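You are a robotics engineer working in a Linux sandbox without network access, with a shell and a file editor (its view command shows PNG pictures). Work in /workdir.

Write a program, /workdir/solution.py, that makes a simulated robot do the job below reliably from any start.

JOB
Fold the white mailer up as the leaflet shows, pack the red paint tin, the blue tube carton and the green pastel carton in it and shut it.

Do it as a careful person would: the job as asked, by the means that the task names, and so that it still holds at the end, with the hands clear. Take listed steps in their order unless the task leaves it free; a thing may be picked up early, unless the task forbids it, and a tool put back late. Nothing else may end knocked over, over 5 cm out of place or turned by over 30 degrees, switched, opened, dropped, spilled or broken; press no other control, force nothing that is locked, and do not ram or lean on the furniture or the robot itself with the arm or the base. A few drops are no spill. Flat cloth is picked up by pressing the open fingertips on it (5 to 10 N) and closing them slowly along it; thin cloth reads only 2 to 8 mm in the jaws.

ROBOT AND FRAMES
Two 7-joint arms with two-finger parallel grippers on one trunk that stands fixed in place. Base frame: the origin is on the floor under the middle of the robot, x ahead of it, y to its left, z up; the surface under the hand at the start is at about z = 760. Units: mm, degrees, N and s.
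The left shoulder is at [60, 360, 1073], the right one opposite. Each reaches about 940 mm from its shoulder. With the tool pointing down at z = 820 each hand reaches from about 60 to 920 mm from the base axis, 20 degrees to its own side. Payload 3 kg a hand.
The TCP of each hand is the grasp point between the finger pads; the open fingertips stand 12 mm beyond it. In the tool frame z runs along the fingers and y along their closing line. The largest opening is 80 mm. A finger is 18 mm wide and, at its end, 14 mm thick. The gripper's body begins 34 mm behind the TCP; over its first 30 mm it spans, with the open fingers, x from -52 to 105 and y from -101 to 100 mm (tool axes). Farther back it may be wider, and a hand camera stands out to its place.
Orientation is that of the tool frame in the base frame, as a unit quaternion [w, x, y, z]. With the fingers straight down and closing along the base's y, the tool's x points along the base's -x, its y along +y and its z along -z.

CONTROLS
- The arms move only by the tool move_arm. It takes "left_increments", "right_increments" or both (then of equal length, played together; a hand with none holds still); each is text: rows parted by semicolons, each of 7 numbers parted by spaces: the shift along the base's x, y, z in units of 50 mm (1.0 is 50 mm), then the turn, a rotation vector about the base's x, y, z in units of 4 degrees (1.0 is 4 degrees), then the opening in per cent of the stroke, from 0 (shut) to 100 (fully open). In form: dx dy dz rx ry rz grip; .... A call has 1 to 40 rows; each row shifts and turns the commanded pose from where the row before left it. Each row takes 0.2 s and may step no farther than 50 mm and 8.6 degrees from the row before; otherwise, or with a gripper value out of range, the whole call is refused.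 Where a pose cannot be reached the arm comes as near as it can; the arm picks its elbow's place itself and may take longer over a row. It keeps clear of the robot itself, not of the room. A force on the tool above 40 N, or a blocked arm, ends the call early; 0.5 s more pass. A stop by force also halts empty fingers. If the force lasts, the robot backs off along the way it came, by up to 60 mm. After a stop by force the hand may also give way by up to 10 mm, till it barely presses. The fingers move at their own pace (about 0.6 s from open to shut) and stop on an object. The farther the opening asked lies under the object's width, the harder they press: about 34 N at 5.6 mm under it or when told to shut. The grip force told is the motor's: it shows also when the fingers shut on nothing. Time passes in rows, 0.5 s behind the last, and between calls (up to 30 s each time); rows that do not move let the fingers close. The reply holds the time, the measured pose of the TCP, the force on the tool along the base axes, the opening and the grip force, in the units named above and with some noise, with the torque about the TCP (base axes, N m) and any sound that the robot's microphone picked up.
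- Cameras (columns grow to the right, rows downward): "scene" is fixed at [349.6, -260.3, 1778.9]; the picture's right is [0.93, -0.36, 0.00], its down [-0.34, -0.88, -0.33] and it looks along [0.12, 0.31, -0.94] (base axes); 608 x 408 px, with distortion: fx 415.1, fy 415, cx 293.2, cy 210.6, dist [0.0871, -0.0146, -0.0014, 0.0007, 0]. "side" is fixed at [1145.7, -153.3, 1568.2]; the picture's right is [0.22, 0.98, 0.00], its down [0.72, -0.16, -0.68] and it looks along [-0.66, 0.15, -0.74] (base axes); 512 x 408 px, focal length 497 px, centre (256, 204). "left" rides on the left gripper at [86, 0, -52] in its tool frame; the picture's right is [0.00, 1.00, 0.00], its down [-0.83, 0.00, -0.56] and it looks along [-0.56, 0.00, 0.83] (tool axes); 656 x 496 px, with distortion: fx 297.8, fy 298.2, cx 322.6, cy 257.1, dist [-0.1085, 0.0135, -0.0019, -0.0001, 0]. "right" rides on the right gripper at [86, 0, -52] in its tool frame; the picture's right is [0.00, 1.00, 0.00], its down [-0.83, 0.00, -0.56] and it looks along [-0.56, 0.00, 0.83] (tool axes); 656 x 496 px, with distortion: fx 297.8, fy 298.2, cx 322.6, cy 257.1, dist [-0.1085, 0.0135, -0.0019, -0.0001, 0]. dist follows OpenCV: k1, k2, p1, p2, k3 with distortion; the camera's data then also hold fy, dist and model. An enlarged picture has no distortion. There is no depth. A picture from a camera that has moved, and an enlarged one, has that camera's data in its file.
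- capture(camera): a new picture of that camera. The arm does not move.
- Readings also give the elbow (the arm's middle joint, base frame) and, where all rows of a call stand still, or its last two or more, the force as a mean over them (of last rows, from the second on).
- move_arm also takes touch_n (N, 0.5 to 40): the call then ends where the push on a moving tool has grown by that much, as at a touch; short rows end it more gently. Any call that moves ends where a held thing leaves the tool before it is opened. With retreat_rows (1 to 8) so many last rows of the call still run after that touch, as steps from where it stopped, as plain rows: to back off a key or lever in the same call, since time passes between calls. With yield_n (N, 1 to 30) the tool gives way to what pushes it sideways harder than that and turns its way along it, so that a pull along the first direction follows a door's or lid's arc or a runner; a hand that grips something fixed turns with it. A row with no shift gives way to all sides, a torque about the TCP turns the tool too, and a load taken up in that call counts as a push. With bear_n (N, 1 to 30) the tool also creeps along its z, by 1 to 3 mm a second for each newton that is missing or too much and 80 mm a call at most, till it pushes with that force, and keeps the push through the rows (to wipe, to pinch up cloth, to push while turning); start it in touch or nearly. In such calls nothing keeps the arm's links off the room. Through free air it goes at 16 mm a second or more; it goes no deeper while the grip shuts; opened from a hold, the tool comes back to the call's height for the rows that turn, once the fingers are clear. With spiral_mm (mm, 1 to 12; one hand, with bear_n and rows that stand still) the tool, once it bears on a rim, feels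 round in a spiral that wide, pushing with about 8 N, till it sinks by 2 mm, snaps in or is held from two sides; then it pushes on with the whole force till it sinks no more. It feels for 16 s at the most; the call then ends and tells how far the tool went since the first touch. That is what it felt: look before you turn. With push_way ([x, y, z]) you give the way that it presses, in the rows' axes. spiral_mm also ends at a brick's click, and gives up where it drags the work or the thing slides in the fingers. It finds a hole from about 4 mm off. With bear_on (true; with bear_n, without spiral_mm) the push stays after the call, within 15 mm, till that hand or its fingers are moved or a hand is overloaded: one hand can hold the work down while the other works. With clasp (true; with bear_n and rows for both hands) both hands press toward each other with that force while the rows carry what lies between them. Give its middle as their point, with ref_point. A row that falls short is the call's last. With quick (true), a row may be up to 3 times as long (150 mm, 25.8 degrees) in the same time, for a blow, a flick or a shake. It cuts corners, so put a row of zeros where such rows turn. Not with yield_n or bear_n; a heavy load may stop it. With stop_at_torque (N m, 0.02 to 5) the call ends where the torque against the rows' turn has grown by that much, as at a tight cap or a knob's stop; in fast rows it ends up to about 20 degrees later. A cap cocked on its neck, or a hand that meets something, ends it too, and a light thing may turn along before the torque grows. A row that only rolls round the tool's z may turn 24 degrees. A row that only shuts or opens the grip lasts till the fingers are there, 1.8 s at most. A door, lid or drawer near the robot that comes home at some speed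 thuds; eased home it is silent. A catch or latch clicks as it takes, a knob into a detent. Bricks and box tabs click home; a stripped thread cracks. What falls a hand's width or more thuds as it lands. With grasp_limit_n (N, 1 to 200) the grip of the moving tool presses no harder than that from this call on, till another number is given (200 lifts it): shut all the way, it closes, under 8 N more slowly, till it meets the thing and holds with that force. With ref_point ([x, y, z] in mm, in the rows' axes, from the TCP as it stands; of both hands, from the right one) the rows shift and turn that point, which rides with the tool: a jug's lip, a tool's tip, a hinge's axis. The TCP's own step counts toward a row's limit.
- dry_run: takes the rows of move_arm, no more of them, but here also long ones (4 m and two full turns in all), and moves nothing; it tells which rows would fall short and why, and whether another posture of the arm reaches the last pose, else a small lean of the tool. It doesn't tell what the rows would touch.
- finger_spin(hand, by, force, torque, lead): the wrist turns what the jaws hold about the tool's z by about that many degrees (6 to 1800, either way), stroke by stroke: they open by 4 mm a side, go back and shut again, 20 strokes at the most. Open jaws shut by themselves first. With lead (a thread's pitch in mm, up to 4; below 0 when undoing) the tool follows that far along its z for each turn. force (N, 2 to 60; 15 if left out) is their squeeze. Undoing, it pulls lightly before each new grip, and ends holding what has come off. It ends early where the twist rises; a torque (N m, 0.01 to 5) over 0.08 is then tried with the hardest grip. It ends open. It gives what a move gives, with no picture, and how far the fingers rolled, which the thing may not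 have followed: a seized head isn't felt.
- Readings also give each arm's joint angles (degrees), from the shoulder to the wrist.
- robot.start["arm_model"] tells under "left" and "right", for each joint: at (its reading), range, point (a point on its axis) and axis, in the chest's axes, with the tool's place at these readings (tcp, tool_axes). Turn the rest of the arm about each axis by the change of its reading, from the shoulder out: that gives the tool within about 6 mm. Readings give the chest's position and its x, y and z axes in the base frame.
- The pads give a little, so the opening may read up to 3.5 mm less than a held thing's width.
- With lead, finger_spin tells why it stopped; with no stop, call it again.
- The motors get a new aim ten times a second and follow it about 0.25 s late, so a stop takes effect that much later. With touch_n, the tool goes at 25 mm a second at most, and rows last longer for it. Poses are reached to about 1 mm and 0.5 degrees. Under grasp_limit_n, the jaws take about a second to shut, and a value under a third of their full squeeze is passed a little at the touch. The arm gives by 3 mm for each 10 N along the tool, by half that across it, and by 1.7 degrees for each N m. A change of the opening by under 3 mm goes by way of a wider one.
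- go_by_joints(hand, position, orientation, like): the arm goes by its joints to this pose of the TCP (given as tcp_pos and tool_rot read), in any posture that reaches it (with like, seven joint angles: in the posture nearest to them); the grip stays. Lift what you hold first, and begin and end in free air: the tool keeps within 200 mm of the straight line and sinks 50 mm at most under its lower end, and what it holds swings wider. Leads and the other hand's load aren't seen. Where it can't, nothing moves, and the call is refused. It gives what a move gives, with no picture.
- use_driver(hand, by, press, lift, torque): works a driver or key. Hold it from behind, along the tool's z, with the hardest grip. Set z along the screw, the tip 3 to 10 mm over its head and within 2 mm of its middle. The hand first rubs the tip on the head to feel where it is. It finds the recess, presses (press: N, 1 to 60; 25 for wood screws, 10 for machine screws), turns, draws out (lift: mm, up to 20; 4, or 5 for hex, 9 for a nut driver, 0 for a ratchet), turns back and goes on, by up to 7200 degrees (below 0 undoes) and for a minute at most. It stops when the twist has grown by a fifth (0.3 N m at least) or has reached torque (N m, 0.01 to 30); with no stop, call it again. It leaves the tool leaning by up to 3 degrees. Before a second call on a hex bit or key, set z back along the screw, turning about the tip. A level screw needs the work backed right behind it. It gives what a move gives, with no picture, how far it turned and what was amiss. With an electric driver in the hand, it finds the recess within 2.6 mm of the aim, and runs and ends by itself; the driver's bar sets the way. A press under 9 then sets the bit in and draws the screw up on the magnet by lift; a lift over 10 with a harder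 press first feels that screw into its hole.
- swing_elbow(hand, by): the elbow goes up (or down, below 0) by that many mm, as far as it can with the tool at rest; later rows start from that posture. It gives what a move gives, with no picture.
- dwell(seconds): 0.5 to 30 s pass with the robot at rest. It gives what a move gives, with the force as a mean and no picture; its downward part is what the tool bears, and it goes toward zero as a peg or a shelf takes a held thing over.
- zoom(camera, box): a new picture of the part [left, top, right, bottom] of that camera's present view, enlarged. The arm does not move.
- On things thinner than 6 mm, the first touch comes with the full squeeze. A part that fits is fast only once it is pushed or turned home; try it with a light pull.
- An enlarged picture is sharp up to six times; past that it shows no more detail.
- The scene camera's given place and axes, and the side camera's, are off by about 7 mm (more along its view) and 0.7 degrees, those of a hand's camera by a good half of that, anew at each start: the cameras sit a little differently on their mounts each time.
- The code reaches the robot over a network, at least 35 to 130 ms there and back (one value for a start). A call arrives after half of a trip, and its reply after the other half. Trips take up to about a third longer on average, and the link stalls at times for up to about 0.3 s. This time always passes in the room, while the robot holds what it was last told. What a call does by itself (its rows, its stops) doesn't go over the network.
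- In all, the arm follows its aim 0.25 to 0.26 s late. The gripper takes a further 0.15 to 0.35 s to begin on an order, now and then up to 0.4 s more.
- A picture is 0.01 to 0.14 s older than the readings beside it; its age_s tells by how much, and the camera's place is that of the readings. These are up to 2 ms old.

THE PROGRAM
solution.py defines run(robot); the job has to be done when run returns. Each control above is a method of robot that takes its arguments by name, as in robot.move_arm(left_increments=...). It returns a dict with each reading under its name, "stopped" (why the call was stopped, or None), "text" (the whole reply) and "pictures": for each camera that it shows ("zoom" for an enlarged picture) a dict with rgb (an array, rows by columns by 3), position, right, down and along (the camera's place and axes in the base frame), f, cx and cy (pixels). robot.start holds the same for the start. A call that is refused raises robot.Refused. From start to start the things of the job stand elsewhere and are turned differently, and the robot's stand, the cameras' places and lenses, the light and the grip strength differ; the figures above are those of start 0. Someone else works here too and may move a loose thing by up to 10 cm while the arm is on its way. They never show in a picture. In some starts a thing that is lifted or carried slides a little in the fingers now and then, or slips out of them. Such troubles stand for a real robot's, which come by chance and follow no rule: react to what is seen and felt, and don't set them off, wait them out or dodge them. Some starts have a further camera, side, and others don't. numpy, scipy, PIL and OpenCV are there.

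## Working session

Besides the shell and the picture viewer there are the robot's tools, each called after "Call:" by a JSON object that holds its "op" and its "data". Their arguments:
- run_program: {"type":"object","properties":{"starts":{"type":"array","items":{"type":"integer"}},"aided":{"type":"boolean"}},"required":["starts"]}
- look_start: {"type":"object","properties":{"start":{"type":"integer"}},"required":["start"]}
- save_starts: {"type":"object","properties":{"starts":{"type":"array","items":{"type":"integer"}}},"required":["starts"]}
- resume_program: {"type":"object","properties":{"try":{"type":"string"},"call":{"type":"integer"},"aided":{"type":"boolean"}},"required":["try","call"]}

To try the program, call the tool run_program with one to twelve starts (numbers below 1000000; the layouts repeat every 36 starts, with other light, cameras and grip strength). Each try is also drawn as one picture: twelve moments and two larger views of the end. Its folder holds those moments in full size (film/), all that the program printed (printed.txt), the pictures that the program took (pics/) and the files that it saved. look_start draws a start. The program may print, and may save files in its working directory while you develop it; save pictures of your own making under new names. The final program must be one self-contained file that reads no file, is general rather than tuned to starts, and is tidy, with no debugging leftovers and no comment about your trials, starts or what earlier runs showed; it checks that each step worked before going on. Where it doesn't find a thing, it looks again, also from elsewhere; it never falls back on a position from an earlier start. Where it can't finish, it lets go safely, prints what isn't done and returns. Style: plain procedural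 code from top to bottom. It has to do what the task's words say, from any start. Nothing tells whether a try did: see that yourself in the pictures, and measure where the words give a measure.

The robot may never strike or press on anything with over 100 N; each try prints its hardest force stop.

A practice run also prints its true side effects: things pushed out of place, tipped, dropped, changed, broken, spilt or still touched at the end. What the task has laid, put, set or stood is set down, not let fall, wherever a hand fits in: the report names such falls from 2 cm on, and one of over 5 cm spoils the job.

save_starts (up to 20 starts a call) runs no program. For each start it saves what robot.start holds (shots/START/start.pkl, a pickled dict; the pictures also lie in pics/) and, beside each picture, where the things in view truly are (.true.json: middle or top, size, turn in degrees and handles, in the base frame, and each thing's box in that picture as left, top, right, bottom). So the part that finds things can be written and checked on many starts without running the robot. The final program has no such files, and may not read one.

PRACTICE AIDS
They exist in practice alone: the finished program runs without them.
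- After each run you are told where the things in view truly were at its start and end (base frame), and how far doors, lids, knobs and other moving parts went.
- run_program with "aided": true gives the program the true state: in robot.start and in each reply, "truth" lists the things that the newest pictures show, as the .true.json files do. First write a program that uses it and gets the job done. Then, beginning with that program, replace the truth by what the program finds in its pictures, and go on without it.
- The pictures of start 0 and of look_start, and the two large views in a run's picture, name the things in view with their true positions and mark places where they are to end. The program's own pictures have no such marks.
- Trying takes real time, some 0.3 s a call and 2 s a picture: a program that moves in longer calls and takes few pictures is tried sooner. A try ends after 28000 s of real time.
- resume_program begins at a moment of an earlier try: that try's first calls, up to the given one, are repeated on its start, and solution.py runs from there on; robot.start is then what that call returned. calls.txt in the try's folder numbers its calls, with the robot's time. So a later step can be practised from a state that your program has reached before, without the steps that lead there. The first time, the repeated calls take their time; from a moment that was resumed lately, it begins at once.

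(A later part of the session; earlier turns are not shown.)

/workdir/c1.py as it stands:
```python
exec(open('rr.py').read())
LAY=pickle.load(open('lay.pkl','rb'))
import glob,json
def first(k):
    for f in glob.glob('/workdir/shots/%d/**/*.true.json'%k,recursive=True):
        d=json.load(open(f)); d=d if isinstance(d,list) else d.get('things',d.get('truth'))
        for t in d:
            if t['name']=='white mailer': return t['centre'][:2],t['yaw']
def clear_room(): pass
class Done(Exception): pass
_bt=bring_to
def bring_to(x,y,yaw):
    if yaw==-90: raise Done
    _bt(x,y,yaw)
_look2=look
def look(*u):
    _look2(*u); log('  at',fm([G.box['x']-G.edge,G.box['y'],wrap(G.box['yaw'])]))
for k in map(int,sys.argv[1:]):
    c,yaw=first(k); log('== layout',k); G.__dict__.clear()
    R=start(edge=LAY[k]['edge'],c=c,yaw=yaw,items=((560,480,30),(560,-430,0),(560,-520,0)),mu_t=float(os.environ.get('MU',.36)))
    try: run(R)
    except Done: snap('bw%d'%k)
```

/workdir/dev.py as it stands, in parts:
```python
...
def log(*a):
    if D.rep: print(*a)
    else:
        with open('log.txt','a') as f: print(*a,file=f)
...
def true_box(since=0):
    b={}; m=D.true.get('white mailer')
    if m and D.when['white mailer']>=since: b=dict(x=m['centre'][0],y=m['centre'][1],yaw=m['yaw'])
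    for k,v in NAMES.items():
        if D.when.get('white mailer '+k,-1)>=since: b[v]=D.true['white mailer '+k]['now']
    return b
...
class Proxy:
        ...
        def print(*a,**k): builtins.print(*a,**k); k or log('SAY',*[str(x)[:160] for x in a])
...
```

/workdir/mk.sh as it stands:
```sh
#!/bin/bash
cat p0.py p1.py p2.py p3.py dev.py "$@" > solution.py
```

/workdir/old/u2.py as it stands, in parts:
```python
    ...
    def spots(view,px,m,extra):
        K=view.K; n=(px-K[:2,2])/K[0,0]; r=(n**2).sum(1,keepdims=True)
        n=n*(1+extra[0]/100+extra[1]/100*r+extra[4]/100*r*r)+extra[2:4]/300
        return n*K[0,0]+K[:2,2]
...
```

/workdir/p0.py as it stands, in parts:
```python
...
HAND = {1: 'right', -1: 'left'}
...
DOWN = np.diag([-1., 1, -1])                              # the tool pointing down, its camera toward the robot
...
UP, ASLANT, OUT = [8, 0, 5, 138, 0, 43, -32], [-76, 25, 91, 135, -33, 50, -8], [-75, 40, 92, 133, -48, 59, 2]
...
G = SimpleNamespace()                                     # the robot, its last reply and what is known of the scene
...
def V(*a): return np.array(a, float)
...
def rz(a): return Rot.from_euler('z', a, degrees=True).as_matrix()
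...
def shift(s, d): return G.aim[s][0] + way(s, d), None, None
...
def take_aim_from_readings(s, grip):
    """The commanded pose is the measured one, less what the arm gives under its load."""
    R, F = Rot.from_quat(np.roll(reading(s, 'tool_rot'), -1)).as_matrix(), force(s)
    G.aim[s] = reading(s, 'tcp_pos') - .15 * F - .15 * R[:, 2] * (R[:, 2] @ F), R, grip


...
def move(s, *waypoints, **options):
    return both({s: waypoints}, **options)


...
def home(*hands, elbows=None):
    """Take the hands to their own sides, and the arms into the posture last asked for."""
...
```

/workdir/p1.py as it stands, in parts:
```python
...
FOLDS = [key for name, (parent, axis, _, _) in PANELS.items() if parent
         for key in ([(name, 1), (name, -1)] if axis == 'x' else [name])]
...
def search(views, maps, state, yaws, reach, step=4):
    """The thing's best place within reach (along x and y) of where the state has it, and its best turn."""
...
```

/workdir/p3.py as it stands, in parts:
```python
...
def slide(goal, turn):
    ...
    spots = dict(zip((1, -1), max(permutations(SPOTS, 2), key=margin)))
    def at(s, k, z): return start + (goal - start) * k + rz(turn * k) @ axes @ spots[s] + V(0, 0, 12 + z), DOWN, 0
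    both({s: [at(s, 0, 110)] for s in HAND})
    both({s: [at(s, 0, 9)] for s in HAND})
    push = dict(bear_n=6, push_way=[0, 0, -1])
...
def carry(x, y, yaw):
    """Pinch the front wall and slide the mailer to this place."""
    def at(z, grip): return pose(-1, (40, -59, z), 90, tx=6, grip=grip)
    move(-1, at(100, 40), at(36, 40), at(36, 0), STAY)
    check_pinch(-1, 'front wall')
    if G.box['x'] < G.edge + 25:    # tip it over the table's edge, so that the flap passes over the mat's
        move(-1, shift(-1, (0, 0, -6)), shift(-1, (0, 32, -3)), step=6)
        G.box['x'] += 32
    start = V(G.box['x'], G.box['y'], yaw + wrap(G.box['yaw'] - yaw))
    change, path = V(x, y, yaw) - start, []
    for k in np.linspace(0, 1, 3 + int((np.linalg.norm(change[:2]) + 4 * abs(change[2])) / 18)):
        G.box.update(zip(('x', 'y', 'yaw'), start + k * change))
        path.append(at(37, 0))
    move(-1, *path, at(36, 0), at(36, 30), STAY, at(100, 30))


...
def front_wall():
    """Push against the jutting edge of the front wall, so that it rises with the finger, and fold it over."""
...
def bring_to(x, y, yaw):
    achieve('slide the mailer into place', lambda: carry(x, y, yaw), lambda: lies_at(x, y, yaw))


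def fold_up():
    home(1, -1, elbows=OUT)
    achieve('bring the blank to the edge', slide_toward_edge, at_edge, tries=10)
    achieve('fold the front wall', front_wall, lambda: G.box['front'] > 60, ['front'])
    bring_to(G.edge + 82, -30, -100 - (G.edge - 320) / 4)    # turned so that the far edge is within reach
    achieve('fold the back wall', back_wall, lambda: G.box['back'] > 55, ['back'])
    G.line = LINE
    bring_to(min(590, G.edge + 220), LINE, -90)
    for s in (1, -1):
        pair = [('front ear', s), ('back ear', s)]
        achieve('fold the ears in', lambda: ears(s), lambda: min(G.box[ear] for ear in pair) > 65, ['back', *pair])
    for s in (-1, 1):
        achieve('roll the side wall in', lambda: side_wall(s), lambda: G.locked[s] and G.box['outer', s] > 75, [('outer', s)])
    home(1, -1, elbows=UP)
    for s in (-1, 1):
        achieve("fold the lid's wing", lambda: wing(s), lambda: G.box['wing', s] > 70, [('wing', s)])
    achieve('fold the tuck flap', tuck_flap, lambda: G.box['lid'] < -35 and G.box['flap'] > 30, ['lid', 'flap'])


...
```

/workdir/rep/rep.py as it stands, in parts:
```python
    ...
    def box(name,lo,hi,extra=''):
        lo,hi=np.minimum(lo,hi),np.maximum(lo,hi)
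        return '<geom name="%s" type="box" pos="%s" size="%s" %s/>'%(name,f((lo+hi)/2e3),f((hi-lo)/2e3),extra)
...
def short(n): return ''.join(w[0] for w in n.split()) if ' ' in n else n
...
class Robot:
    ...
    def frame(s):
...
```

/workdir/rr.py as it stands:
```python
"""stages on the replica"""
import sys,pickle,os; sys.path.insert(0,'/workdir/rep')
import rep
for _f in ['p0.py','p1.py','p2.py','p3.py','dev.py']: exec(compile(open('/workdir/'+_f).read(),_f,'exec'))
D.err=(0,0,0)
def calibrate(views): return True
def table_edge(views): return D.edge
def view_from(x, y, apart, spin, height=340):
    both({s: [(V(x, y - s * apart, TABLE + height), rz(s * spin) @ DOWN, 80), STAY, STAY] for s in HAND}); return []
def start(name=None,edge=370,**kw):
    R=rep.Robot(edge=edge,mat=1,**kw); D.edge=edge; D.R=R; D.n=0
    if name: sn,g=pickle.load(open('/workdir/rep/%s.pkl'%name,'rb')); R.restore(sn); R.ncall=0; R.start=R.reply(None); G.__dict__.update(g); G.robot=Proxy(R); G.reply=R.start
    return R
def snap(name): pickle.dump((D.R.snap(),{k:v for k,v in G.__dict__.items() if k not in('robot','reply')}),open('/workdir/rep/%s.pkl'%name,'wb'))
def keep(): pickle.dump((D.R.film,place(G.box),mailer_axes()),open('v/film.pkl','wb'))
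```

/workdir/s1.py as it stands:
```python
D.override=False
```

```bash
cd /workdir && python3 - <<'E'
s=open('p3.py').read()
a="""    def at(s, k, z): return start + (goal - start) * k + rz(turn * k) @ axes @ spots[s] + V(0, 0, 12 + z), DOWN, 0
"""
b="""    def at(s, k, z):
        return start + (goal - start) * k + rz(turn * k) @ axes @ spots[s] + V(0, 0, 12 + z), rz(turn * (k - .5)) @ DOWN, 0
"""
assert a in s; open('p3.py','w').write(s.replace(a,b))
E
cat >> c1.py <<'E'
E
sed -i 's/^_look2=look/_bw=back_wall\ndef back_wall():\n    snap("pre_bw"); D.verbose=os.environ.get("VB"); _bw(); D.verbose=False\n_look2=look/' c1.py
(timeout 570 python3 c1.py 13 28 26 > v/a.log 2>&1 &  VB=1 timeout 570 python3 c1.py 3 > v/b.log 2>&1; wait); ./wr v/a.log | tr '\n' ' ' | cut -c1-2500; echo; grep -v "STATE\|^L" v/b.log | cut -c1-170 | tail -22
```

```text
  at (123 8 100)   at (93 48 142)   at (63 52 166)   at (29 46 -145)   at (-12 5 -98)   at (-2 1 -92)   at (-1 1 -92)   at (56 -35 -157)   at (72 -31 -144)   at (72 -30 -144) Stopped: could not slide the mailer into place. Not done: fold the mailer up, pack it, shut it. == layout 28   at (106 -34 47)   at (66 -51 17)   at (28 -45 -37)   at (-11 -5 -83)   at (-2 -1 -88)   at (0 -1 -89)   at (80 -29 -112)   at (75 -28 -114) == layout 26   at (92 12 -96)   at (83 1 -90)   at (85 1 -91)   at (82 -29 -124)   at (77 -26 -126) STATE fw=81 bw=82 slide l:lim>j3:5; front_wall l:lim>j4:4 

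#61 front_wall w:near>cam-hb:7 
#62 front_wall r:padN>floor:12 w:near>cam-hb:20 
#63 front_wall w:near>cam-hb:18 
#64 front_wall w:near>cam-hb:5 
  at (-0 1 -92)
#73 carry l:finP>fw:28 
  at (80 -29 -125)
#79 back_wall fw=84 | l(168.4 -8.0 10.7) F(-0.0 -0.0 0.0) w46.0 
#80 press  | l(168.4 -8.0 5.3) F(-0.8 0.0 4.9) w46.0 
#81 press  | l(168.5 -8.0 5.2) F(-3.7 0.1 20.0) w46.0 
#82 back_wall  | r(-13.4 289.5 8.4) F(0.0 0.0 0.0) w30.0 
#83 meet_edge  | r(-13.4 289.5 2.0) F(-0.0 -0.0 0.1) w30.0 
#84 meet_edge  | r(-13.2 281.4 2.3) F(1.5 3.3 0.1) w29.9 
#85 meet_edge  | r(-13.2 281.4 2.3) F(1.3 4.0 0.1) w29.9 
#86 back_wall bw=4 lid=5 tf=2 | r(-12.6 272.4 17.4) F(1.7 3.9 0.1) w30.1 r:finN>tf:5 
#87 back_wall bw=41 lid=14 tf=5 | r(-9.4 185.8 149.8) F(0.2 1.3 -0.4) w30.0 r:finN>tf:5 r:finP>tf:3 
#88 back_wall bw=139 lid=1 tf=0 | r(6.8 23.4 34.3) F(0.1 1.0 3.5) w-0.0 r:finP>tf:1 
#89 back_wall bw=148 lbe=-4 rbe=-4 | r(7.1 19.2 28.3) F(0.4 2.7 9.5) w-0.0 l:padN>liw:15 
#90 back_wall fw=82 bw=86 lbe=-1 rbe=-1 | r(239.8 120.2 220.1) F(0.0 0.0 -0.0) w-0.0 
#91 home bw=84 | r(159.5 158.7 188.1) F(0.0 0.0 -0.0) w-0.0 
#92 back_wall  | l(178.3 -8.0 99.0) F(0.0 -0.0 0.0) w46.0 
  at (76 -26 -126)
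```

```bash
cd /workdir && cat > c2.py <<'E'
exec(open('rr.py').read())
import mujoco
R=start(edge=470,c=(469,1),yaw=-92,items=((560,480,30),(560,-430,0),(560,-520,0)),mu_t=.36)
G.__dict__.update(robot=Proxy(R),reply=R.start,aim={},clicks=0,line=0,elbows=OUT,edge=470,box=dict(dict.fromkeys(FOLDS,0),name='mailer',x=469,y=1,yaw=-92))
for s in HAND: take_aim_from_readings(s,80)
home(1,-1); front_wall(); home(1,-1); G.box.update({k:v for k,v in true_box().items() if k in('x','y','yaw')}); snap('fw470')
E
cat > c3.py <<'E'
exec(open('rr.py').read())
R=start('fw470',edge=470,mu_t=float(os.environ.get('MU',.36)))
t0=R.tick; n=[0]
def tick():
    t0(); n[0]+=1
    if n[0]%15==0 and R.d.xpos[R.m.body('left').id][2]<.83:
        d=R.d; b=R.m.body('floor').id; M=d.xmat[b].reshape(3,3); f=R.m.body('tuck flap').id
        c={short_(R.gn[c.geom1],R.gn[c.geom2])+('!' if abs(c.frame[2])<.7 else '') for c in d.contact[:d.ncon] if 'mat' in (R.gn[c.geom1],R.gn[c.geom2])}
        print('%.0f %.0f y%.0f fz%.0f'%(d.xpos[b][0]*1e3-470,d.xpos[b][1]*1e3,np.degrees(np.arctan2(M[1,0],M[0,0])),d.xpos[f][2]*1e3-761.5),*c,end=' | ')
def short_(a,b): return rep.short((b if a=='mat' else a).split('#')[0])
R.tick=tick
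carry(470+float(sys.argv[1]),-30,float(sys.argv[2]))
E
python3 c2.py >/dev/null; python3 c3.py 82 -137.5
```

```text
0 1 y-93 fz0 | 0 1 y-93 fz6 | 0 1 y-93 fz6 | 0 1 y-93 fz6 | 0 2 y-93 fz24 | 7 2 y-93 fz34 | 14 1 y-93 fz38 | 22 1 y-93 fz44 | 29 0 y-93 fz51 | 30 0 y-93 fz52 | 31 1 y-93 fz37 | 35 0 y-95 fz12 | 40 -3 y-99 fz2 | 45 -6 y-104 fz2 tf | 49 -9 y-109 fz2 tf | 54 -13 y-113 fz2 | 58 -15 y-117 fz2 tf llw! | 58 -12 y-118 fz2 llw! | 58 -8 y-119 fz3 llw! | 58 -6 y-119 fz9 llw! | 59 -9 y-118 fz25 llw! | 70 -44 y-148 fz4 | 57 -37 y-155 fz-0 | 57 -37 y-155 fz-0 | #3 carry l:finP>fw:28 
```

```bash
cd /workdir && python3 - <<'E'
s=open('p3.py').read()
a="""        move(-1, shift(-1, (0, 0, -6)), shift(-1, (0, 32, -3)), step=6)
        G.box['x'] += 32
"""
b="""        move(-1, *[shift(-1, (0, y, z)) for y, z in ((0, -6), (32, -3), (55, 0), (88, 0))], step=8)
        G.box['x'] += 88
"""
assert a in s; s=s.replace(a,b)
s=s.replace("bring_to(G.edge + 82, -30,","bring_to(G.edge + 88, -30,")
open('p3.py','w').write(s)
E
python3 c3.py 88 -137.5; echo; python3 - <<'E'
import re
s=open('/workdir/kin.py').read()
print(re.search(r'EDGE=.*',s)[0])
E
timeout 500 python3 kin.py 3 12 13 15 28 31 16 6 8 26 35 33 2>&1 | grep -v "^The mailer" | cut -c1-400
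```

```text
0 1 y-93 fz0 | 0 1 y-93 fz6 | 0 1 y-93 fz6 | 0 1 y-93 fz6 | 1 2 y-93 fz24 | 8 1 y-93 fz34 | 17 1 y-93 fz41 | 27 1 y-93 fz49 | 37 0 y-93 fz57 | 49 -1 y-93 fz10 | 60 -2 y-93 fz2 | 69 -2 y-93 fz2 lid | 80 -3 y-93 fz2 | 87 -3 y-93 fz2 lid llw | 87 -3 y-93 fz2 lid llw | 88 -0 y-93 fz2 | 88 -2 y-97 fz2 | 88 -5 y-102 fz3 | 88 -9 y-107 fz3 lid llw | 88 -12 y-112 fz3 | 88 -16 y-118 fz3 lid llw | 88 -19 y-123 fz3 | 88 -23 y-128 fz3 | 88 -26 y-133 fz2 | 88 -29 y-137 fz2 llw | 88 -29 y-137 fz2 llw | 88 -29 y-137 fz2 llw | 
EDGE={10:370,29:370,1:320,16:320,33:320,0:370,10:370,12:370,20:370,25:370,28:370,3:420,9:420,22:420,27:420,6:470,8:470,13:470}
gap front_ear:17(3) raise_side:8(3) lock_side:10(3)
lj4 front_wall:7(28)
lj6lo hold_front:6(16)
wall raise_side:23(16) pick:42(3) sight:20(35)
```

```bash
cd /workdir && ./mk.sh s1.py; cat > lq <<'E'
#!/bin/bash
# lq RUN : troubles only
for d in /workdir/runs/$1*; do echo -n "${d##*_}: "; python3 - $d/log.txt <<'F'
import sys,re
o=[]
for l in open(sys.argv[1]):
    l=l.strip()
    if l[0]=='L':
        m=re.search(r'q(\S+) e\((\S+) (\S+) (\S+)\)',l); w=l.split()
        x=[a for a in w if re.match(r'(fw|bw|[lr]lw|lid|tf|[lr]wt)=',a) and '?' not in a]
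        if not m or float(m[1])<.6 or max(abs(float(m[i])) for i in(2,3))>3 or abs(float(m[4]))>1.5: o.append(' '.join(w[:1]+w[2:6]))
        o+=x
    elif l[0]=='I': o.append(l)
    elif l[0]=='#':
        if 'changed by as much' in l or 'shut STOP' in l and 'left the tool' in l: continue
        if 'STOP' in l or 'reach' in l: o.append(' '.join(l.split()[:2])+('!' if 'STOP' in l else ' reach'))
print(' '.join(o))
F
done
E
chmod +x lq; ./lq 035_start6
```

```text
start6: fw=79/78 bw=80/82 llw=94/90 rlw=95/93 lid=-54/-54 tf=56/58 #391 pack! I402 blu q0.00 none #420 pack! I431 blu q0.00 none I437 blu q0.57 none #452 pack! I463 blu q0.00 none lid=127/91
```

Call:
{"op": "run_program", "data": {"starts": [13,28,3,12,31,16,22,8,26,35], "aided": true}}

```text
start 13: the program ran to its end; ended at 770 s after 401 calls; force stops 0; side effects: none; picture: runs/036_start13/film.png
truly, at the start (base frame, mm): white mailer middle [730.0, -18.0, 763.0], turned 100.0 degrees; red paint tin middle [555.0, 280.0, 769.0], turned -167.0 degrees; white mailer inside top [726.0, -19.0, 765.0], turned 100.0 degrees; blue tube carton middle [652.0, -274.0, 768.0], turned 170.0 degrees; green pastel carton middle [707.0, -358.0, 768.0], turned -3.0 degrees; white mailer left lid wing middle [583.0, -144.0, 762.0], turned to -0.0 degrees (shut 90.0, open 0.0); white mailer right lid wing middle [550.0, 51.0, 762.0], turned to -0.0 degrees (shut 90.0, open 0.0); white mailer left inner wall middle [761.0, -199.0, 764.0], turned to -0.0 degrees (shut 90.0, open 0.0); white mailer left back ear middle [668.0, -139.0, 763.0], turned to 0.0 degrees (shut 90.0, open 0.0); white mailer right back ear middle [631.0, 75.0, 762.0], turned to -0.0 degrees (shut 90.0, open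 0.0); empty half pan middle [845.0, -485.0, 767.0], turned -108.0 degrees; white mailer left wall top middle [756.0, -167.0, 763.0], turned to -0.0 degrees (shut 90.0, open 0.0); white mailer lid middle [567.0, -46.0, 762.0], turned to 0.2 degrees (shut 90.0, open 0.0); white mailer tuck flap middle [490.0, -60.0, 762.0], turned to 0.0 degrees (shut 90.0, open 0.0); watercolour set lid middle [885.0, -375.0, 779.0], turned to -0.0 degrees (shut 0.0, open 184.0); white mailer left outer wall middle [750.0, -134.0, 763.0], turned to 0.0 degrees (shut 90.0, open 0.0)
truly, at the end (base frame, mm): white mailer middle [591.0, 80.0, 761.0], turned -92.0 degrees; red paint tin middle [544.0, 481.0, 769.0], turned -180.0 degrees; white mailer inside top [595.0, 80.0, 763.0], turned -92.0 degrees; blue tube carton middle [574.0, -398.0, 768.0], turned -180.0 degrees; green pastel carton middle [697.0, -399.0, 768.0], turned 0.0 degrees; white mailer right lid wing middle [641.0, -20.0, 873.0], turned to 0.0 degrees (shut 90.0, open 0.0); white mailer left lid wing middle [624.0, 155.0, 873.0], turned to 92.6 degrees (shut 90.0, open 0.0); white mailer right wall top middle [589.0, -5.0, 821.0], turned to 88.4 degrees (shut 90.0, open 0.0); white mailer left wall top middle [594.0, 165.0, 821.0], turned to 87.9 degrees (shut 90.0, open 0.0); white mailer right outer wall middle [589.0, -9.0, 791.0], turned to 89.5 degrees (shut 90.0, open 0.0); white mailer right front ear middle [559.0, -4.0, 789.0], turned to 89.5 degrees (shut 90.0, open 0.0); white mailer left front ear middle [564.0, 166.0, 789.0], turned to 89.5 degrees (shut 90.0, open 0.0); white mailer left outer wall middle [594.0, 168.0, 791.0], turned to 89.5 degrees (shut 90.0, open 0.0); white mailer right inner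 wall middle [589.0, -1.0, 792.0], turned to 90.9 degrees (shut 90.0, open 0.0); white mailer left inner wall middle [594.0, 161.0, 792.0], turned to 91.3 degrees (shut 90.0, open 0.0); white mailer right back ear middle [618.0, -6.0, 789.0], turned to 89.5 degrees (shut 90.0, open 0.0)
truly, parts that move: white mailer left lid wing turns from 90 (shut) to 0 (open) degrees: -0 at the start, -0.1 to 157.5 on the way, 92.6 at the end; white mailer right lid wing turns from 90 (shut) to 0 (open) degrees: -0 at the start, -0 to 0.2 on the way, 0 at the end; white mailer left inner wall turns from 90 (shut) to 0 (open) degrees: -0 at the start, -0 to 109.6 on the way, 91.3 at the end; white mailer left back ear turns from 90 (shut) to 0 (open) degrees: 0 at the start, -23 to 160.6 on the way, 89.5 at the end; white mailer right back ear turns from 90 (shut) to 0 (open) degrees: -0 at the start, -23 to 156.4 on the way, 89.5 at the end; white mailer left wall top turns from 90 (shut) to 0 (open) degrees: -0 at the start, -0.6 to 96.3 on the way, 87.9 at the end; white mailer lid turns from 90 (shut) to 0 (open) degrees: 0.2 at the start, -2.8 to 13.4 on the way, -0.9 at the end; white mailer tuck flap turns from 90 (shut) to 0 (open) degrees: 0 at the start, 0 to 4.6 on the way, 1 at the end
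Stopped: the mailer is not to be seen as it should be. Not done: fold the mailer up, pack it, shut it.

start 28: the program ran to its end; ended at 700 s after 361 calls; force stops 2, the hardest at 44 N; side effects: none; picture: runs/036_start28/film.png
truly, at the start (base frame, mm): white mailer middle [595.0, 13.0, 763.0], turned 47.0 degrees; red paint tin middle [583.0, 303.0, 769.0], turned -57.0 degrees; white mailer inside top [592.0, 16.0, 764.0], turned 47.0 degrees; blue tube carton middle [517.0, -254.0, 768.0], turned 87.0 degrees; green pastel carton middle [620.0, -414.0, 768.0], turned 124.0 degrees; white mailer right back ear middle [608.0, 149.0, 763.0], turned to -0.0 degrees (shut 90.0, open 0.0); white mailer right lid wing middle [539.0, 198.0, 763.0], turned to -0.0 degrees (shut 90.0, open 0.0); white mailer right inner wall middle [719.0, 148.0, 764.0], turned to -0.0 degrees (shut 90.0, open 0.0); white mailer right wall top middle [697.0, 124.0, 764.0], turned to -0.0 degrees (shut 90.0, open 0.0); white mailer right outer wall middle [675.0, 100.0, 764.0], turned to -0.0 degrees (shut 90.0, open 0.0); watercolour set lid middle [784.0, -425.0, 779.0], turned to -0.0 degrees (shut 0.0, open 184.0); white mailer back wall middle [533.0, 70.0, 763.0], turned to 0.0 degrees (shut 90.0, open 0.0); white mailer lid middle [473.0, 125.0, 762.0], turned to 0.1 degrees (shut 90.0, open 0.0); pocket watercolour set middle [785.0, -425.0, 768.0], turned -86.0 degrees; white mailer right front ear middle [729.0, 37.0, 764.0], turned to -0.0 degrees (shut 90.0, open 0.0); white mailer tuck flap middle [416.0, 178.0, 762.0], turned to 0.0 degrees (shut 90.0, open 0.0)
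truly, at the end (base frame, mm): white mailer middle [598.0, 110.0, 761.0], turned -89.0 degrees; red paint tin middle [600.0, 481.0, 769.0], turned 0.0 degrees; white mailer inside top [602.0, 110.0, 763.0], turned -89.0 degrees; blue tube carton middle [505.0, -398.0, 768.0], turned 0.0 degrees; green pastel carton middle [620.0, -414.0, 768.0], turned 124.0 degrees; white mailer left inner wall middle [596.0, 236.0, 834.0], turned to 66.8 degrees (shut 90.0, open 0.0); white mailer left wall top middle [596.0, 244.0, 804.0], turned to 1.0 degrees (shut 90.0, open 0.0); white mailer left lid wing middle [674.0, 210.0, 871.0], turned to -1.2 degrees (shut 90.0, open 0.0); white mailer left front ear middle [561.0, 198.0, 793.0], turned to 80.7 degrees (shut 90.0, open 0.0); white mailer left outer wall middle [596.0, 220.0, 782.0], turned to 43.3 degrees (shut 90.0, open 0.0); white mailer right inner wall middle [600.0, -72.0, 773.0], turned to 1.1 degrees (shut 90.0, open 0.0); white mailer left back ear middle [634.0, 196.0, 794.0], turned to 89.9 degrees (shut 90.0, open 0.0); white mailer right wall top middle [599.0, -40.0, 768.0], turned to 1.0 degrees (shut 90.0, open 0.0); white mailer right lid wing middle [675.0, 13.0, 871.0], turned to 0.1 degrees (shut 90.0, open 0.0); white mailer right front ear middle [562.0, 19.0, 793.0], turned to 74.9 degrees (shut 90.0, open 0.0); white mailer right outer wall middle [599.0, -8.0, 765.0], turned to 6.0 degrees (shut 90.0, open 0.0)
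truly, parts that move: white mailer right back ear turns from 90 (shut) to 0 (open) degrees: -0 at the start, -14.1 to 156.8 on the way, 89.6 at the end; white mailer right lid wing turns from 90 (shut) to 0 (open) degrees: -0 at the start, -0 to 0.1 on the way, 0.1 at the end; white mailer right inner wall turns from 90 (shut) to 0 (open) degrees: -0 at the start, -0 to 3.5 on the way, 1.1 at the end; white mailer right wall top turns from 90 (shut) to 0 (open) degrees: -0 at the start, -0.1 to 4.2 on the way, 1 at the end; white mailer right outer wall turns from 90 (shut) to 0 (open) degrees: -0 at the start, -2.5 to 17.7 on the way, 6 at the end; watercolour set lid turns from 0 (shut) to 184 (open) degrees: -0 at the start, -0 to -0 on the way, -0 at the end; white mailer back wall turns from 90 (shut) to 0 (open) degrees: 0 at the start, -0.3 to 142.9 on the way, 77.3 at the end; white mailer lid turns from 90 (shut) to 0 (open) degrees: 0.1 at the start, -0 to 14 on the way, 2.1 at the end
Trying to roll the side wall in: stopped in row 3 (left hand): the force on the tool passed its limit at 44 N (the readings are from after the stop); the commanded pose is now the measured one
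Trying to roll the side wall in: stopped in row 7 (right hand): the force on the tool passed its limit at 41 N (the readings are from after the stop); the commanded pose is now the measured one
Stopped: could not roll the side wall in. Not done: fold the mailer up, pack it, shut it.

start 3: the program ran to its end; ended at 999 s after 540 calls; force stops 1, the hardest at 40 N; side effects: none; picture: runs/036_start3/film.png
truly, at the start (base frame, mm): white mailer middle [639.0, 137.0, 763.0], turned 167.0 degrees; red paint tin middle [583.0, 538.0, 769.0], turned 55.0 degrees; white mailer inside top [638.0, 133.0, 764.0], turned 167.0 degrees; blue tube carton middle [557.0, -331.0, 768.0], turned 46.0 degrees; green pastel carton middle [642.0, -192.0, 768.0], turned 151.0 degrees; white mailer tuck flap middle [583.0, -100.0, 762.0], turned to -0.0 degrees (shut 90.0, open 0.0); white mailer left lid wing middle [697.0, -47.0, 763.0], turned to 0.0 degrees (shut 90.0, open 0.0); white mailer lid middle [601.0, -24.0, 763.0], turned to -0.0 degrees (shut 90.0, open 0.0); white mailer right front ear middle [552.0, 242.0, 762.0], turned to -0.0 degrees (shut 90.0, open 0.0); white mailer right inner wall middle [461.0, 179.0, 762.0], turned to 0.1 degrees (shut 90.0, open 0.0); white mailer right lid wing middle [505.0, -2.0, 762.0], turned to 0.1 degrees (shut 90.0, open 0.0); white mailer left back ear middle [726.0, 32.0, 764.0], turned to 0.0 degrees (shut 90.0, open 0.0); white mailer right wall top middle [492.0, 172.0, 762.0], turned to 0.1 degrees (shut 90.0, open 0.0); white mailer back wall middle [620.0, 56.0, 763.0], turned to -0.0 degrees (shut 90.0, open 0.0); white mailer right outer wall middle [524.0, 164.0, 762.0], turned to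 0.2 degrees (shut 90.0, open 0.0); watercolour set lid middle [835.0, -275.0, 779.0], turned to -0.0 degrees (shut 0.0, open 184.0)
truly, at the end (base frame, mm): white mailer middle [596.0, 79.0, 761.0], turned -93.0 degrees; red paint tin middle [607.0, 82.0, 772.0], turned 86.0 degrees; white mailer inside top [600.0, 79.0, 763.0], turned -93.0 degrees; blue tube carton middle [607.0, 77.0, 789.0], turned 87.0 degrees; green pastel carton middle [607.0, 82.0, 806.0], turned -93.0 degrees; white mailer right wall top middle [591.0, -6.0, 821.0], turned to 88.0 degrees (shut 90.0, open 0.0); white mailer left wall top middle [600.0, 164.0, 821.0], turned to 89.4 degrees (shut 90.0, open 0.0); white mailer right front ear middle [561.0, -4.0, 790.0], turned to 89.5 degrees (shut 90.0, open 0.0); white mailer right outer wall middle [591.0, -9.0, 791.0], turned to 89.5 degrees (shut 90.0, open 0.0); white mailer left front ear middle [569.0, 166.0, 790.0], turned to 89.5 degrees (shut 90.0, open 0.0); white mailer left outer wall middle [600.0, 167.0, 791.0], turned to 89.5 degrees (shut 90.0, open 0.0); white mailer right inner wall middle [592.0, -2.0, 792.0], turned to 91.3 degrees (shut 90.0, open 0.0); white mailer right lid wing middle [593.0, 3.0, 797.0], turned to 93.5 degrees (shut 90.0, open 0.0); white mailer left inner wall middle [600.0, 160.0, 792.0], turned to 89.9 degrees (shut 90.0, open 0.0); white mailer left lid wing middle [600.0, 155.0, 797.0], turned to 92.5 degrees (shut 90.0, open 0.0); white mailer right back ear middle [621.0, -7.0, 789.0], turned to 89.5 degrees (shut 90.0, open 0.0)
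truly, parts that move: white mailer tuck flap turns from 90 (shut) to 0 (open) degrees: -0 at the start, -0.4 to 118.4 on the way, 88.4 at the end; white mailer left lid wing turns from 90 (shut) to 0 (open) degrees: 0 at the start, 0 to 164.9 on the way, 92.5 at the end; white mailer lid turns from 90 (shut) to 0 (open) degrees: -0 at the start, -76.2 to 91.2 on the way, 91.2 at the end; white mailer right front ear turns from 90 (shut) to 0 (open) degrees: -0 at the start, -8 to 154.3 on the way, 89.5 at the end; white mailer right inner wall turns from 90 (shut) to 0 (open) degrees: 0.1 at the start, 0 to 110 on the way, 91.3 at the end; white mailer right lid wing turns from 90 (shut) to 0 (open) degrees: 0.1 at the start, 0 to 159 on the way, 93.5 at the end; white mailer left back ear turns from 90 (shut) to 0 (open) degrees: 0 at the start, -20.4 to 161.3 on the way, 89.5 at the end; white mailer right wall top turns from 90 (shut) to 0 (open) degrees: 0.1 at the start, 0.1 to 97.5 on the way, 88 at the end
Trying to fold the back wall: the finger has missed the card's edge
The mailer is folded, packed and shut.

start 12: the program ran to its end; ended at 1046 s after 561 calls; force stops 0; side effects: none; picture: runs/036_start12/film.png
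truly, at the start (base frame, mm): white mailer middle [509.0, 77.0, 762.0], turned 153.0 degrees; red paint tin middle [544.0, 270.0, 769.0], turned 122.0 degrees; white mailer inside top [507.0, 74.0, 764.0], turned 153.0 degrees; blue tube carton middle [437.0, -239.0, 768.0], turned 166.0 degrees; green pastel carton middle [635.0, -289.0, 770.0], turned -163.0 degrees; white mailer front wall middle [547.0, 151.0, 763.0], turned to 0.0 degrees (shut 90.0, open 0.0); white mailer left front ear middle [643.0, 100.0, 763.0], turned to 0.0 degrees (shut 90.0, open 0.0); white mailer right front ear middle [450.0, 200.0, 762.0], turned to -0.0 degrees (shut 90.0, open 0.0); white mailer left outer wall middle [614.0, 23.0, 763.0], turned to 0.0 degrees (shut 90.0, open 0.0); white mailer right outer wall middle [404.0, 132.0, 762.0], turned to 0.0 degrees (shut 90.0, open 0.0); white mailer left wall top middle [643.0, 8.0, 763.0], turned to -0.0 degrees (shut 90.0, open 0.0); white mailer right wall top middle [375.0, 147.0, 762.0], turned to -0.0 degrees (shut 90.0, open 0.0); white mailer left lid wing middle [520.0, -115.0, 763.0], turned to -0.0 degrees (shut 90.0, open 0.0); white mailer left inner wall middle [672.0, -7.0, 764.0], turned to -0.0 degrees (shut 90.0, open 0.0); white mailer right inner wall middle [347.0, 162.0, 761.0], turned to -0.0 degrees (shut 90.0, open 0.0); white mailer back wall middle [471.0, 3.0, 762.0], turned to 0.0 degrees (shut 90.0, open 0.0)
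truly, at the end (base frame, mm): white mailer middle [589.0, 76.0, 761.0], turned -97.0 degrees; red paint tin middle [602.0, 78.0, 772.0], turned 83.0 degrees; white mailer inside top [593.0, 76.0, 763.0], turned -97.0 degrees; blue tube carton middle [602.0, 75.0, 789.0], turned -97.0 degrees; green pastel carton middle [602.0, 74.0, 806.0], turned -97.0 degrees; white mailer right wall top middle [578.0, -9.0, 821.0], turned to 86.6 degrees (shut 90.0, open 0.0); white mailer left wall top middle [600.0, 161.0, 821.0], turned to 87.2 degrees (shut 90.0, open 0.0); white mailer right outer wall middle [578.0, -12.0, 791.0], turned to 89.5 degrees (shut 90.0, open 0.0); white mailer right front ear middle [547.0, -5.0, 790.0], turned to 89.5 degrees (shut 90.0, open 0.0); white mailer right inner wall middle [578.0, -5.0, 792.0], turned to 92.7 degrees (shut 90.0, open 0.0); white mailer left front ear middle [569.0, 164.0, 790.0], turned to 89.5 degrees (shut 90.0, open 0.0); white mailer right lid wing middle [580.0, 0.0, 797.0], turned to 91.8 degrees (shut 90.0, open 0.0); white mailer right back ear middle [607.0, -12.0, 789.0], turned to 89.5 degrees (shut 90.0, open 0.0); white mailer left outer wall middle [600.0, 164.0, 791.0], turned to 89.5 degrees (shut 90.0, open 0.0); white mailer left lid wing middle [599.0, 153.0, 797.0], turned to 89.0 degrees (shut 90.0, open 0.0); white mailer left inner wall middle [599.0, 157.0, 792.0], turned to 92.1 degrees (shut 90.0, open 0.0)
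truly, parts that move: white mailer front wall turns from 90 (shut) to 0 (open) degrees: 0 at the start, -0.1 to 139.4 on the way, 89.1 at the end; white mailer left front ear turns from 90 (shut) to 0 (open) degrees: 0 at the start, -9.5 to 157.8 on the way, 89.5 at the end; white mailer right front ear turns from 90 (shut) to 0 (open) degrees: -0 at the start, -9.5 to 154.9 on the way, 89.5 at the end; white mailer left outer wall turns from 90 (shut) to 0 (open) degrees: 0 at the start, -0.5 to 90.5 on the way, 89.5 at the end; white mailer right outer wall turns from 90 (shut) to 0 (open) degrees: 0 at the start, -0.5 to 90.5 on the way, 89.5 at the end; white mailer left wall top turns from 90 (shut) to 0 (open) degrees: -0 at the start, -0.6 to 89.2 on the way, 87.2 at the end; white mailer right wall top turns from 90 (shut) to 0 (open) degrees: -0 at the start, -0 to 95.2 on the way, 86.6 at the end; white mailer left lid wing turns from 90 (shut) to 0 (open) degrees: -0 at the start, -0 to 157.2 on the way, 89 at the end
The mailer is folded, packed and shut.

start 31: the program ran to its end; ended at 1004 s after 535 calls; force stops 0; side effects: none; picture: runs/036_start31/film.png
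truly, at the start (base frame, mm): white mailer middle [715.0, 22.0, 763.0], turned 130.0 degrees; red paint tin middle [621.0, 285.0, 769.0], turned -74.0 degrees; white mailer inside top [712.0, 20.0, 765.0], turned 130.0 degrees; blue tube carton middle [610.0, -366.0, 768.0], turned -157.0 degrees; green pastel carton middle [577.0, -242.0, 768.0], turned -80.0 degrees; white mailer tuck flap middle [529.0, -135.0, 762.0], turned to 0.0 degrees (shut 90.0, open 0.0); white mailer lid middle [588.0, -84.0, 762.0], turned to 0.1 degrees (shut 90.0, open 0.0); white mailer left lid wing middle [652.0, -160.0, 763.0], turned to -0.0 degrees (shut 90.0, open 0.0); white mailer right lid wing middle [525.0, -9.0, 762.0], turned to 0.0 degrees (shut 90.0, open 0.0); white mailer right inner wall middle [597.0, 162.0, 762.0], turned to -0.0 degrees (shut 90.0, open 0.0); white mailer right wall top middle [618.0, 138.0, 762.0], turned to -0.0 degrees (shut 90.0, open 0.0); white mailer right front ear middle [708.0, 158.0, 763.0], turned to -0.0 degrees (shut 90.0, open 0.0); white mailer right outer wall middle [639.0, 113.0, 763.0], turned to -0.0 degrees (shut 90.0, open 0.0); white mailer back wall middle [651.0, -32.0, 763.0], turned to 0.0 degrees (shut 90.0, open 0.0); white mailer left back ear middle [722.0, -114.0, 763.0], turned to 0.0 degrees (shut 90.0, open 0.0); white mailer right back ear middle [582.0, 52.0, 762.0], turned to -0.0 degrees (shut 90.0, open 0.0)
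truly, at the end (base frame, mm): white mailer middle [602.0, 81.0, 761.0], turned -90.0 degrees; red paint tin middle [615.0, 81.0, 772.0], turned -89.0 degrees; white mailer inside top [606.0, 81.0, 763.0], turned -90.0 degrees; blue tube carton middle [616.0, 80.0, 789.0], turned -89.0 degrees; green pastel carton middle [616.0, 79.0, 806.0], turned -89.0 degrees; white mailer left wall top middle [602.0, 166.0, 821.0], turned to 87.8 degrees (shut 90.0, open 0.0); white mailer right wall top middle [603.0, -4.0, 821.0], turned to 88.3 degrees (shut 90.0, open 0.0); white mailer left front ear middle [571.0, 166.0, 790.0], turned to 89.6 degrees (shut 90.0, open 0.0); white mailer right front ear middle [572.0, -4.0, 790.0], turned to 89.5 degrees (shut 90.0, open 0.0); white mailer left outer wall middle [602.0, 169.0, 791.0], turned to 89.5 degrees (shut 90.0, open 0.0); white mailer right outer wall middle [603.0, -8.0, 791.0], turned to 89.5 degrees (shut 90.0, open 0.0); white mailer left inner wall middle [602.0, 162.0, 792.0], turned to 91.5 degrees (shut 90.0, open 0.0); white mailer left lid wing middle [603.0, 158.0, 797.0], turned to 90.8 degrees (shut 90.0, open 0.0); white mailer right inner wall middle [603.0, 0.0, 792.0], turned to 91.0 degrees (shut 90.0, open 0.0); white mailer right lid wing middle [603.0, 4.0, 797.0], turned to 90.5 degrees (shut 90.0, open 0.0); white mailer left back ear middle [631.0, 166.0, 789.0], turned to 89.5 degrees (shut 90.0, open 0.0)
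truly, parts that move: white mailer tuck flap turns from 90 (shut) to 0 (open) degrees: 0 at the start, 0 to 123.9 on the way, 88.4 at the end; white mailer lid turns from 90 (shut) to 0 (open) degrees: 0.1 at the start, -72.9 to 91.2 on the way, 91.2 at the end; white mailer left lid wing turns from 90 (shut) to 0 (open) degrees: -0 at the start, -0.2 to 159.7 on the way, 90.8 at the end; white mailer right lid wing turns from 90 (shut) to 0 (open) degrees: 0 at the start, 0 to 159.3 on the way, 90.5 at the end; white mailer right inner wall turns from 90 (shut) to 0 (open) degrees: -0 at the start, -0 to 110.2 on the way, 91 at the end; white mailer right wall top turns from 90 (shut) to 0 (open) degrees: -0 at the start, -0 to 97.7 on the way, 88.3 at the end; white mailer right front ear turns from 90 (shut) to 0 (open) degrees: -0 at the start, -10 to 156.7 on the way, 89.5 at the end; white mailer right outer wall turns from 90 (shut) to 0 (open) degrees: -0 at the start, -0.5 to 90.4 on the way, 89.5 at the end
The mailer is folded, packed and shut.

start 16: the program ran to its end; ended at 910 s after 475 calls; force stops 0; side effects: none; picture: runs/036_start16/film.png
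truly, at the start (base frame, mm): white mailer middle [546.0, 57.0, 763.0], turned -31.0 degrees; red paint tin middle [416.0, 517.0, 769.0], turned -173.0 degrees; white mailer inside top [548.0, 61.0, 764.0], turned -31.0 degrees; blue tube carton middle [552.0, -134.0, 768.0], turned -24.0 degrees; green pastel carton middle [426.0, -140.0, 768.0], turned 103.0 degrees; white mailer left lid wing middle [548.0, 250.0, 763.0], turned to -0.0 degrees (shut 90.0, open 0.0); white mailer left back ear middle [496.0, 184.0, 763.0], turned to 0.0 degrees (shut 90.0, open 0.0); white mailer tuck flap middle [673.0, 265.0, 764.0], turned to -0.0 degrees (shut 90.0, open 0.0); white mailer lid middle [632.0, 199.0, 764.0], turned to -0.0 degrees (shut 90.0, open 0.0); white mailer right front ear middle [596.0, -69.0, 763.0], turned to 0.0 degrees (shut 90.0, open 0.0); watercolour set lid middle [734.0, -275.0, 779.0], turned to -0.0 degrees (shut 0.0, open 184.0); white mailer back wall middle [589.0, 129.0, 763.0], turned to -0.0 degrees (shut 90.0, open 0.0); white mailer left wall top middle [417.0, 136.0, 762.0], turned to 0.0 degrees (shut 90.0, open 0.0); white mailer left inner wall middle [389.0, 153.0, 762.0], turned to 0.0 degrees (shut 90.0, open 0.0); white mailer left outer wall middle [445.0, 119.0, 762.0], turned to 0.1 degrees (shut 90.0, open 0.0); pocket watercolour set middle [735.0, -275.0, 768.0], turned -86.0 degrees
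truly, at the end (base frame, mm): white mailer middle [548.0, 80.0, 761.0], turned -92.0 degrees; red paint tin middle [560.0, 79.0, 772.0], turned 87.0 degrees; white mailer inside top [552.0, 80.0, 763.0], turned -92.0 degrees; blue tube carton middle [560.0, 80.0, 789.0], turned 87.0 degrees; green pastel carton middle [559.0, 82.0, 806.0], turned 87.0 degrees; white mailer right wall top middle [544.0, -5.0, 821.0], turned to 87.1 degrees (shut 90.0, open 0.0); white mailer left wall top middle [551.0, 165.0, 821.0], turned to 86.8 degrees (shut 90.0, open 0.0); white mailer right outer wall middle [544.0, -9.0, 791.0], turned to 89.5 degrees (shut 90.0, open 0.0); white mailer left outer wall middle [551.0, 168.0, 791.0], turned to 89.5 degrees (shut 90.0, open 0.0); white mailer left front ear middle [521.0, 166.0, 790.0], turned to 89.5 degrees (shut 90.0, open 0.0); white mailer right inner wall middle [545.0, -1.0, 792.0], turned to 92.2 degrees (shut 90.0, open 0.0); white mailer left inner wall middle [551.0, 161.0, 792.0], turned to 92.5 degrees (shut 90.0, open 0.0); white mailer right lid wing middle [545.0, 4.0, 797.0], turned to 93.7 degrees (shut 90.0, open 0.0); white mailer right back ear middle [574.0, -6.0, 789.0], turned to 89.5 degrees (shut 90.0, open 0.0); white mailer right front ear middle [514.0, -4.0, 790.0], turned to 89.5 degrees (shut 90.0, open 0.0); white mailer left lid wing middle [552.0, 155.0, 797.0], turned to 93.7 degrees (shut 90.0, open 0.0)
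truly, parts that move: white mailer left lid wing turns from 90 (shut) to 0 (open) degrees: -0 at the start, -0.7 to 161 on the way, 93.7 at the end; white mailer left back ear turns from 90 (shut) to 0 (open) degrees: 0 at the start, -23.6 to 155.7 on the way, 89.5 at the end; white mailer tuck flap turns from 90 (shut) to 0 (open) degrees: -0 at the start, -0 to 117.2 on the way, 88.4 at the end; white mailer lid turns from 90 (shut) to 0 (open) degrees: -0 at the start, -75.8 to 91.2 on the way, 91.2 at the end; white mailer right front ear turns from 90 (shut) to 0 (open) degrees: 0 at the start, -9 to 156.4 on the way, 89.5 at the end; watercolour set lid turns from 0 (shut) to 184 (open) degrees: -0 at the start, -0 to -0 on the way, -0 at the end; white mailer back wall turns from 90 (shut) to 0 (open) degrees: -0 at the start, -0.5 to 146.4 on the way, 91.3 at the end; white mailer left wall top turns from 90 (shut) to 0 (open) degrees: 0 at the start, -0.6 to 90.8 on the way, 86.8 at the end
Stopped: it found no way there; nothing moved. Not done: shut it.

start 22: the program ran to its end; ended at 648 s after 329 calls; force stops 1, the hardest at 41 N; side effects: none; picture: runs/036_start22/film.png
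truly, at the start (base frame, mm): white mailer middle [541.0, 84.0, 762.0], turned -102.0 degrees; red paint tin middle [608.0, 398.0, 769.0], turned -53.0 degrees; white mailer inside top [545.0, 83.0, 764.0], turned -102.0 degrees; blue tube carton middle [503.0, -311.0, 768.0], turned -47.0 degrees; green pastel carton middle [633.0, -176.0, 768.0], turned 174.0 degrees; white mailer right inner wall middle [502.0, -95.0, 762.0], turned to -0.0 degrees (shut 90.0, open 0.0); white mailer right back ear middle [598.0, -39.0, 763.0], turned to -0.0 degrees (shut 90.0, open 0.0); white mailer right lid wing middle [682.0, -47.0, 763.0], turned to 0.0 degrees (shut 90.0, open 0.0); white mailer right wall top middle [509.0, -63.0, 762.0], turned to -0.0 degrees (shut 90.0, open 0.0); watercolour set lid middle [834.0, -275.0, 779.0], turned to -0.0 degrees (shut 0.0, open 184.0); pocket watercolour set middle [835.0, -275.0, 768.0], turned -86.0 degrees; white mailer right outer wall middle [516.0, -31.0, 762.0], turned to -0.0 degrees (shut 90.0, open 0.0); white mailer left inner wall middle [580.0, 263.0, 763.0], turned to -0.0 degrees (shut 90.0, open 0.0); white mailer left wall top middle [573.0, 232.0, 763.0], turned to -0.0 degrees (shut 90.0, open 0.0); white mailer left front ear middle [484.0, 208.0, 762.0], turned to -0.0 degrees (shut 90.0, open 0.0); empty half pan middle [795.0, -385.0, 767.0], turned -108.0 degrees
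truly, at the end (base frame, mm): white mailer middle [593.0, 89.0, 761.0], turned -87.0 degrees; red paint tin middle [612.0, 480.0, 769.0], turned -1.0 degrees; white mailer inside top [597.0, 90.0, 763.0], turned -87.0 degrees; blue tube carton middle [493.0, -399.0, 768.0], turned 0.0 degrees; green pastel carton middle [645.0, -401.0, 768.0], turned 180.0 degrees; white mailer left inner wall middle [586.0, 229.0, 810.0], turned to 67.9 degrees (shut 90.0, open 0.0); white mailer left lid wing middle [662.0, 191.0, 872.0], turned to -0.7 degrees (shut 90.0, open 0.0); white mailer left wall top middle [586.0, 237.0, 780.0], turned to 26.9 degrees (shut 90.0, open 0.0); white mailer right inner wall middle [601.0, -93.0, 771.0], turned to 1.0 degrees (shut 90.0, open 0.0); white mailer left front ear middle [553.0, 175.0, 794.0], turned to 83.3 degrees (shut 90.0, open 0.0); white mailer right lid wing middle [671.0, -6.0, 872.0], turned to 0.0 degrees (shut 90.0, open 0.0); white mailer right wall top middle [600.0, -61.0, 767.0], turned to 0.9 degrees (shut 90.0, open 0.0); white mailer left outer wall middle [587.0, 206.0, 770.0], turned to 16.2 degrees (shut 90.0, open 0.0); white mailer right front ear middle [560.0, -4.0, 793.0], turned to 72.8 degrees (shut 90.0, open 0.0); white mailer left back ear middle [624.0, 178.0, 793.0], turned to 85.6 degrees (shut 90.0, open 0.0); white mailer right outer wall middle [598.0, -28.0, 764.0], turned to 4.8 degrees (shut 90.0, open 0.0)
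truly, parts that move: white mailer right inner wall turns from 90 (shut) to 0 (open) degrees: -0 at the start, -0 to 1 on the way, 1 at the end; white mailer right back ear turns from 90 (shut) to 0 (open) degrees: -0 at the start, -18.1 to 155.8 on the way, 89.1 at the end; white mailer right lid wing turns from 90 (shut) to 0 (open) degrees: 0 at the start, 0 to 0 on the way, 0 at the end; white mailer right wall top turns from 90 (shut) to 0 (open) degrees: -0 at the start, -0.1 to 1 on the way, 0.9 at the end; watercolour set lid turns from 0 (shut) to 184 (open) degrees: -0 at the start, -0 to -0 on the way, -0 at the end; white mailer right outer wall turns from 90 (shut) to 0 (open) degrees: -0 at the start, -0 to 21.1 on the way, 4.8 at the end; white mailer left inner wall turns from 90 (shut) to 0 (open) degrees: -0 at the start, -0 to 120.8 on the way, 67.9 at the end; white mailer left wall top turns from 90 (shut) to 0 (open) degrees: -0 at the start, -0.6 to 84.6 on the way, 26.9 at the end
Moving the blue tube carton aside: what the hand held slipped out
Trying to roll the side wall in: stopped in row 3 (left hand): the force on the tool passed its limit at 41 N (the readings are from after the stop); the commanded pose is now the measured one
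Stopped: could not roll the side wall in. Not done: fold the mailer up, pack it, shut it.

start 8: the program ran to its end; ended at 588 s after 332 calls; force stops 2, the hardest at 40 N; side effects: none; picture: runs/036_start8/film.png
truly, at the start (base frame, mm): white mailer middle [648.0, -182.0, 763.0], turned -30.0 degrees; red paint tin middle [651.0, 191.0, 769.0], turned -37.0 degrees; white mailer inside top [650.0, -178.0, 764.0], turned -30.0 degrees; blue tube carton middle [531.0, -389.0, 768.0], turned -176.0 degrees; green pastel carton middle [672.0, -416.0, 768.0], turned 103.0 degrees; white mailer left inner wall middle [489.0, -90.0, 762.0], turned to 0.0 degrees (shut 90.0, open 0.0); white mailer front wall middle [606.0, -254.0, 762.0], turned to 0.0 degrees (shut 90.0, open 0.0); white mailer left front ear middle [513.0, -199.0, 762.0], turned to 0.2 degrees (shut 90.0, open 0.0); white mailer left wall top middle [517.0, -106.0, 762.0], turned to 0.0 degrees (shut 90.0, open 0.0); white mailer left back ear middle [595.0, -56.0, 762.0], turned to 0.0 degrees (shut 90.0, open 0.0); white mailer left outer wall middle [545.0, -123.0, 762.0], turned to 0.2 degrees (shut 90.0, open 0.0); white mailer right front ear middle [701.0, -307.0, 763.0], turned to -0.0 degrees (shut 90.0, open 0.0); white mailer left lid wing middle [645.0, 11.0, 763.0], turned to -0.0 degrees (shut 90.0, open 0.0); white mailer right outer wall middle [750.0, -240.0, 763.0], turned to 0.0 degrees (shut 90.0, open 0.0); white mailer right wall top middle [778.0, -257.0, 764.0], turned to -0.0 degrees (shut 90.0, open 0.0); white mailer back wall middle [689.0, -109.0, 763.0], turned to -0.0 degrees (shut 90.0, open 0.0)
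truly, at the end (base frame, mm): white mailer middle [647.0, 88.0, 761.0], turned -89.0 degrees; red paint tin middle [666.0, 480.0, 769.0], turned -1.0 degrees; white mailer inside top [651.0, 88.0, 763.0], turned -89.0 degrees; blue tube carton middle [542.0, -400.0, 768.0], turned 180.0 degrees; green pastel carton middle [672.0, -416.0, 768.0], turned 103.0 degrees; white mailer left inner wall middle [643.0, 271.0, 762.0], turned to 0.3 degrees (shut 90.0, open 0.0); white mailer left front ear middle [596.0, 170.0, 798.0], turned to 93.3 degrees (shut 90.0, open 0.0); white mailer right inner wall middle [650.0, -95.0, 762.0], turned to 0.0 degrees (shut 90.0, open 0.0); white mailer right front ear middle [599.0, -4.0, 798.0], turned to 76.3 degrees (shut 90.0, open 0.0); white mailer left wall top middle [644.0, 239.0, 762.0], turned to -0.4 degrees (shut 90.0, open 0.0); white mailer right wall top middle [650.0, -63.0, 762.0], turned to 0.4 degrees (shut 90.0, open 0.0); white mailer left lid wing middle [732.0, 188.0, 868.0], turned to 0.7 degrees (shut 90.0, open 0.0); white mailer left outer wall middle [645.0, 206.0, 762.0], turned to 0.2 degrees (shut 90.0, open 0.0); white mailer right outer wall middle [649.0, -30.0, 762.0], turned to 0.3 degrees (shut 90.0, open 0.0); white mailer right lid wing middle [737.0, -9.0, 868.0], turned to 0.0 degrees (shut 90.0, open 0.0); white mailer left back ear middle [686.0, 171.0, 796.0], turned to 95.8 degrees (shut 90.0, open 0.0)
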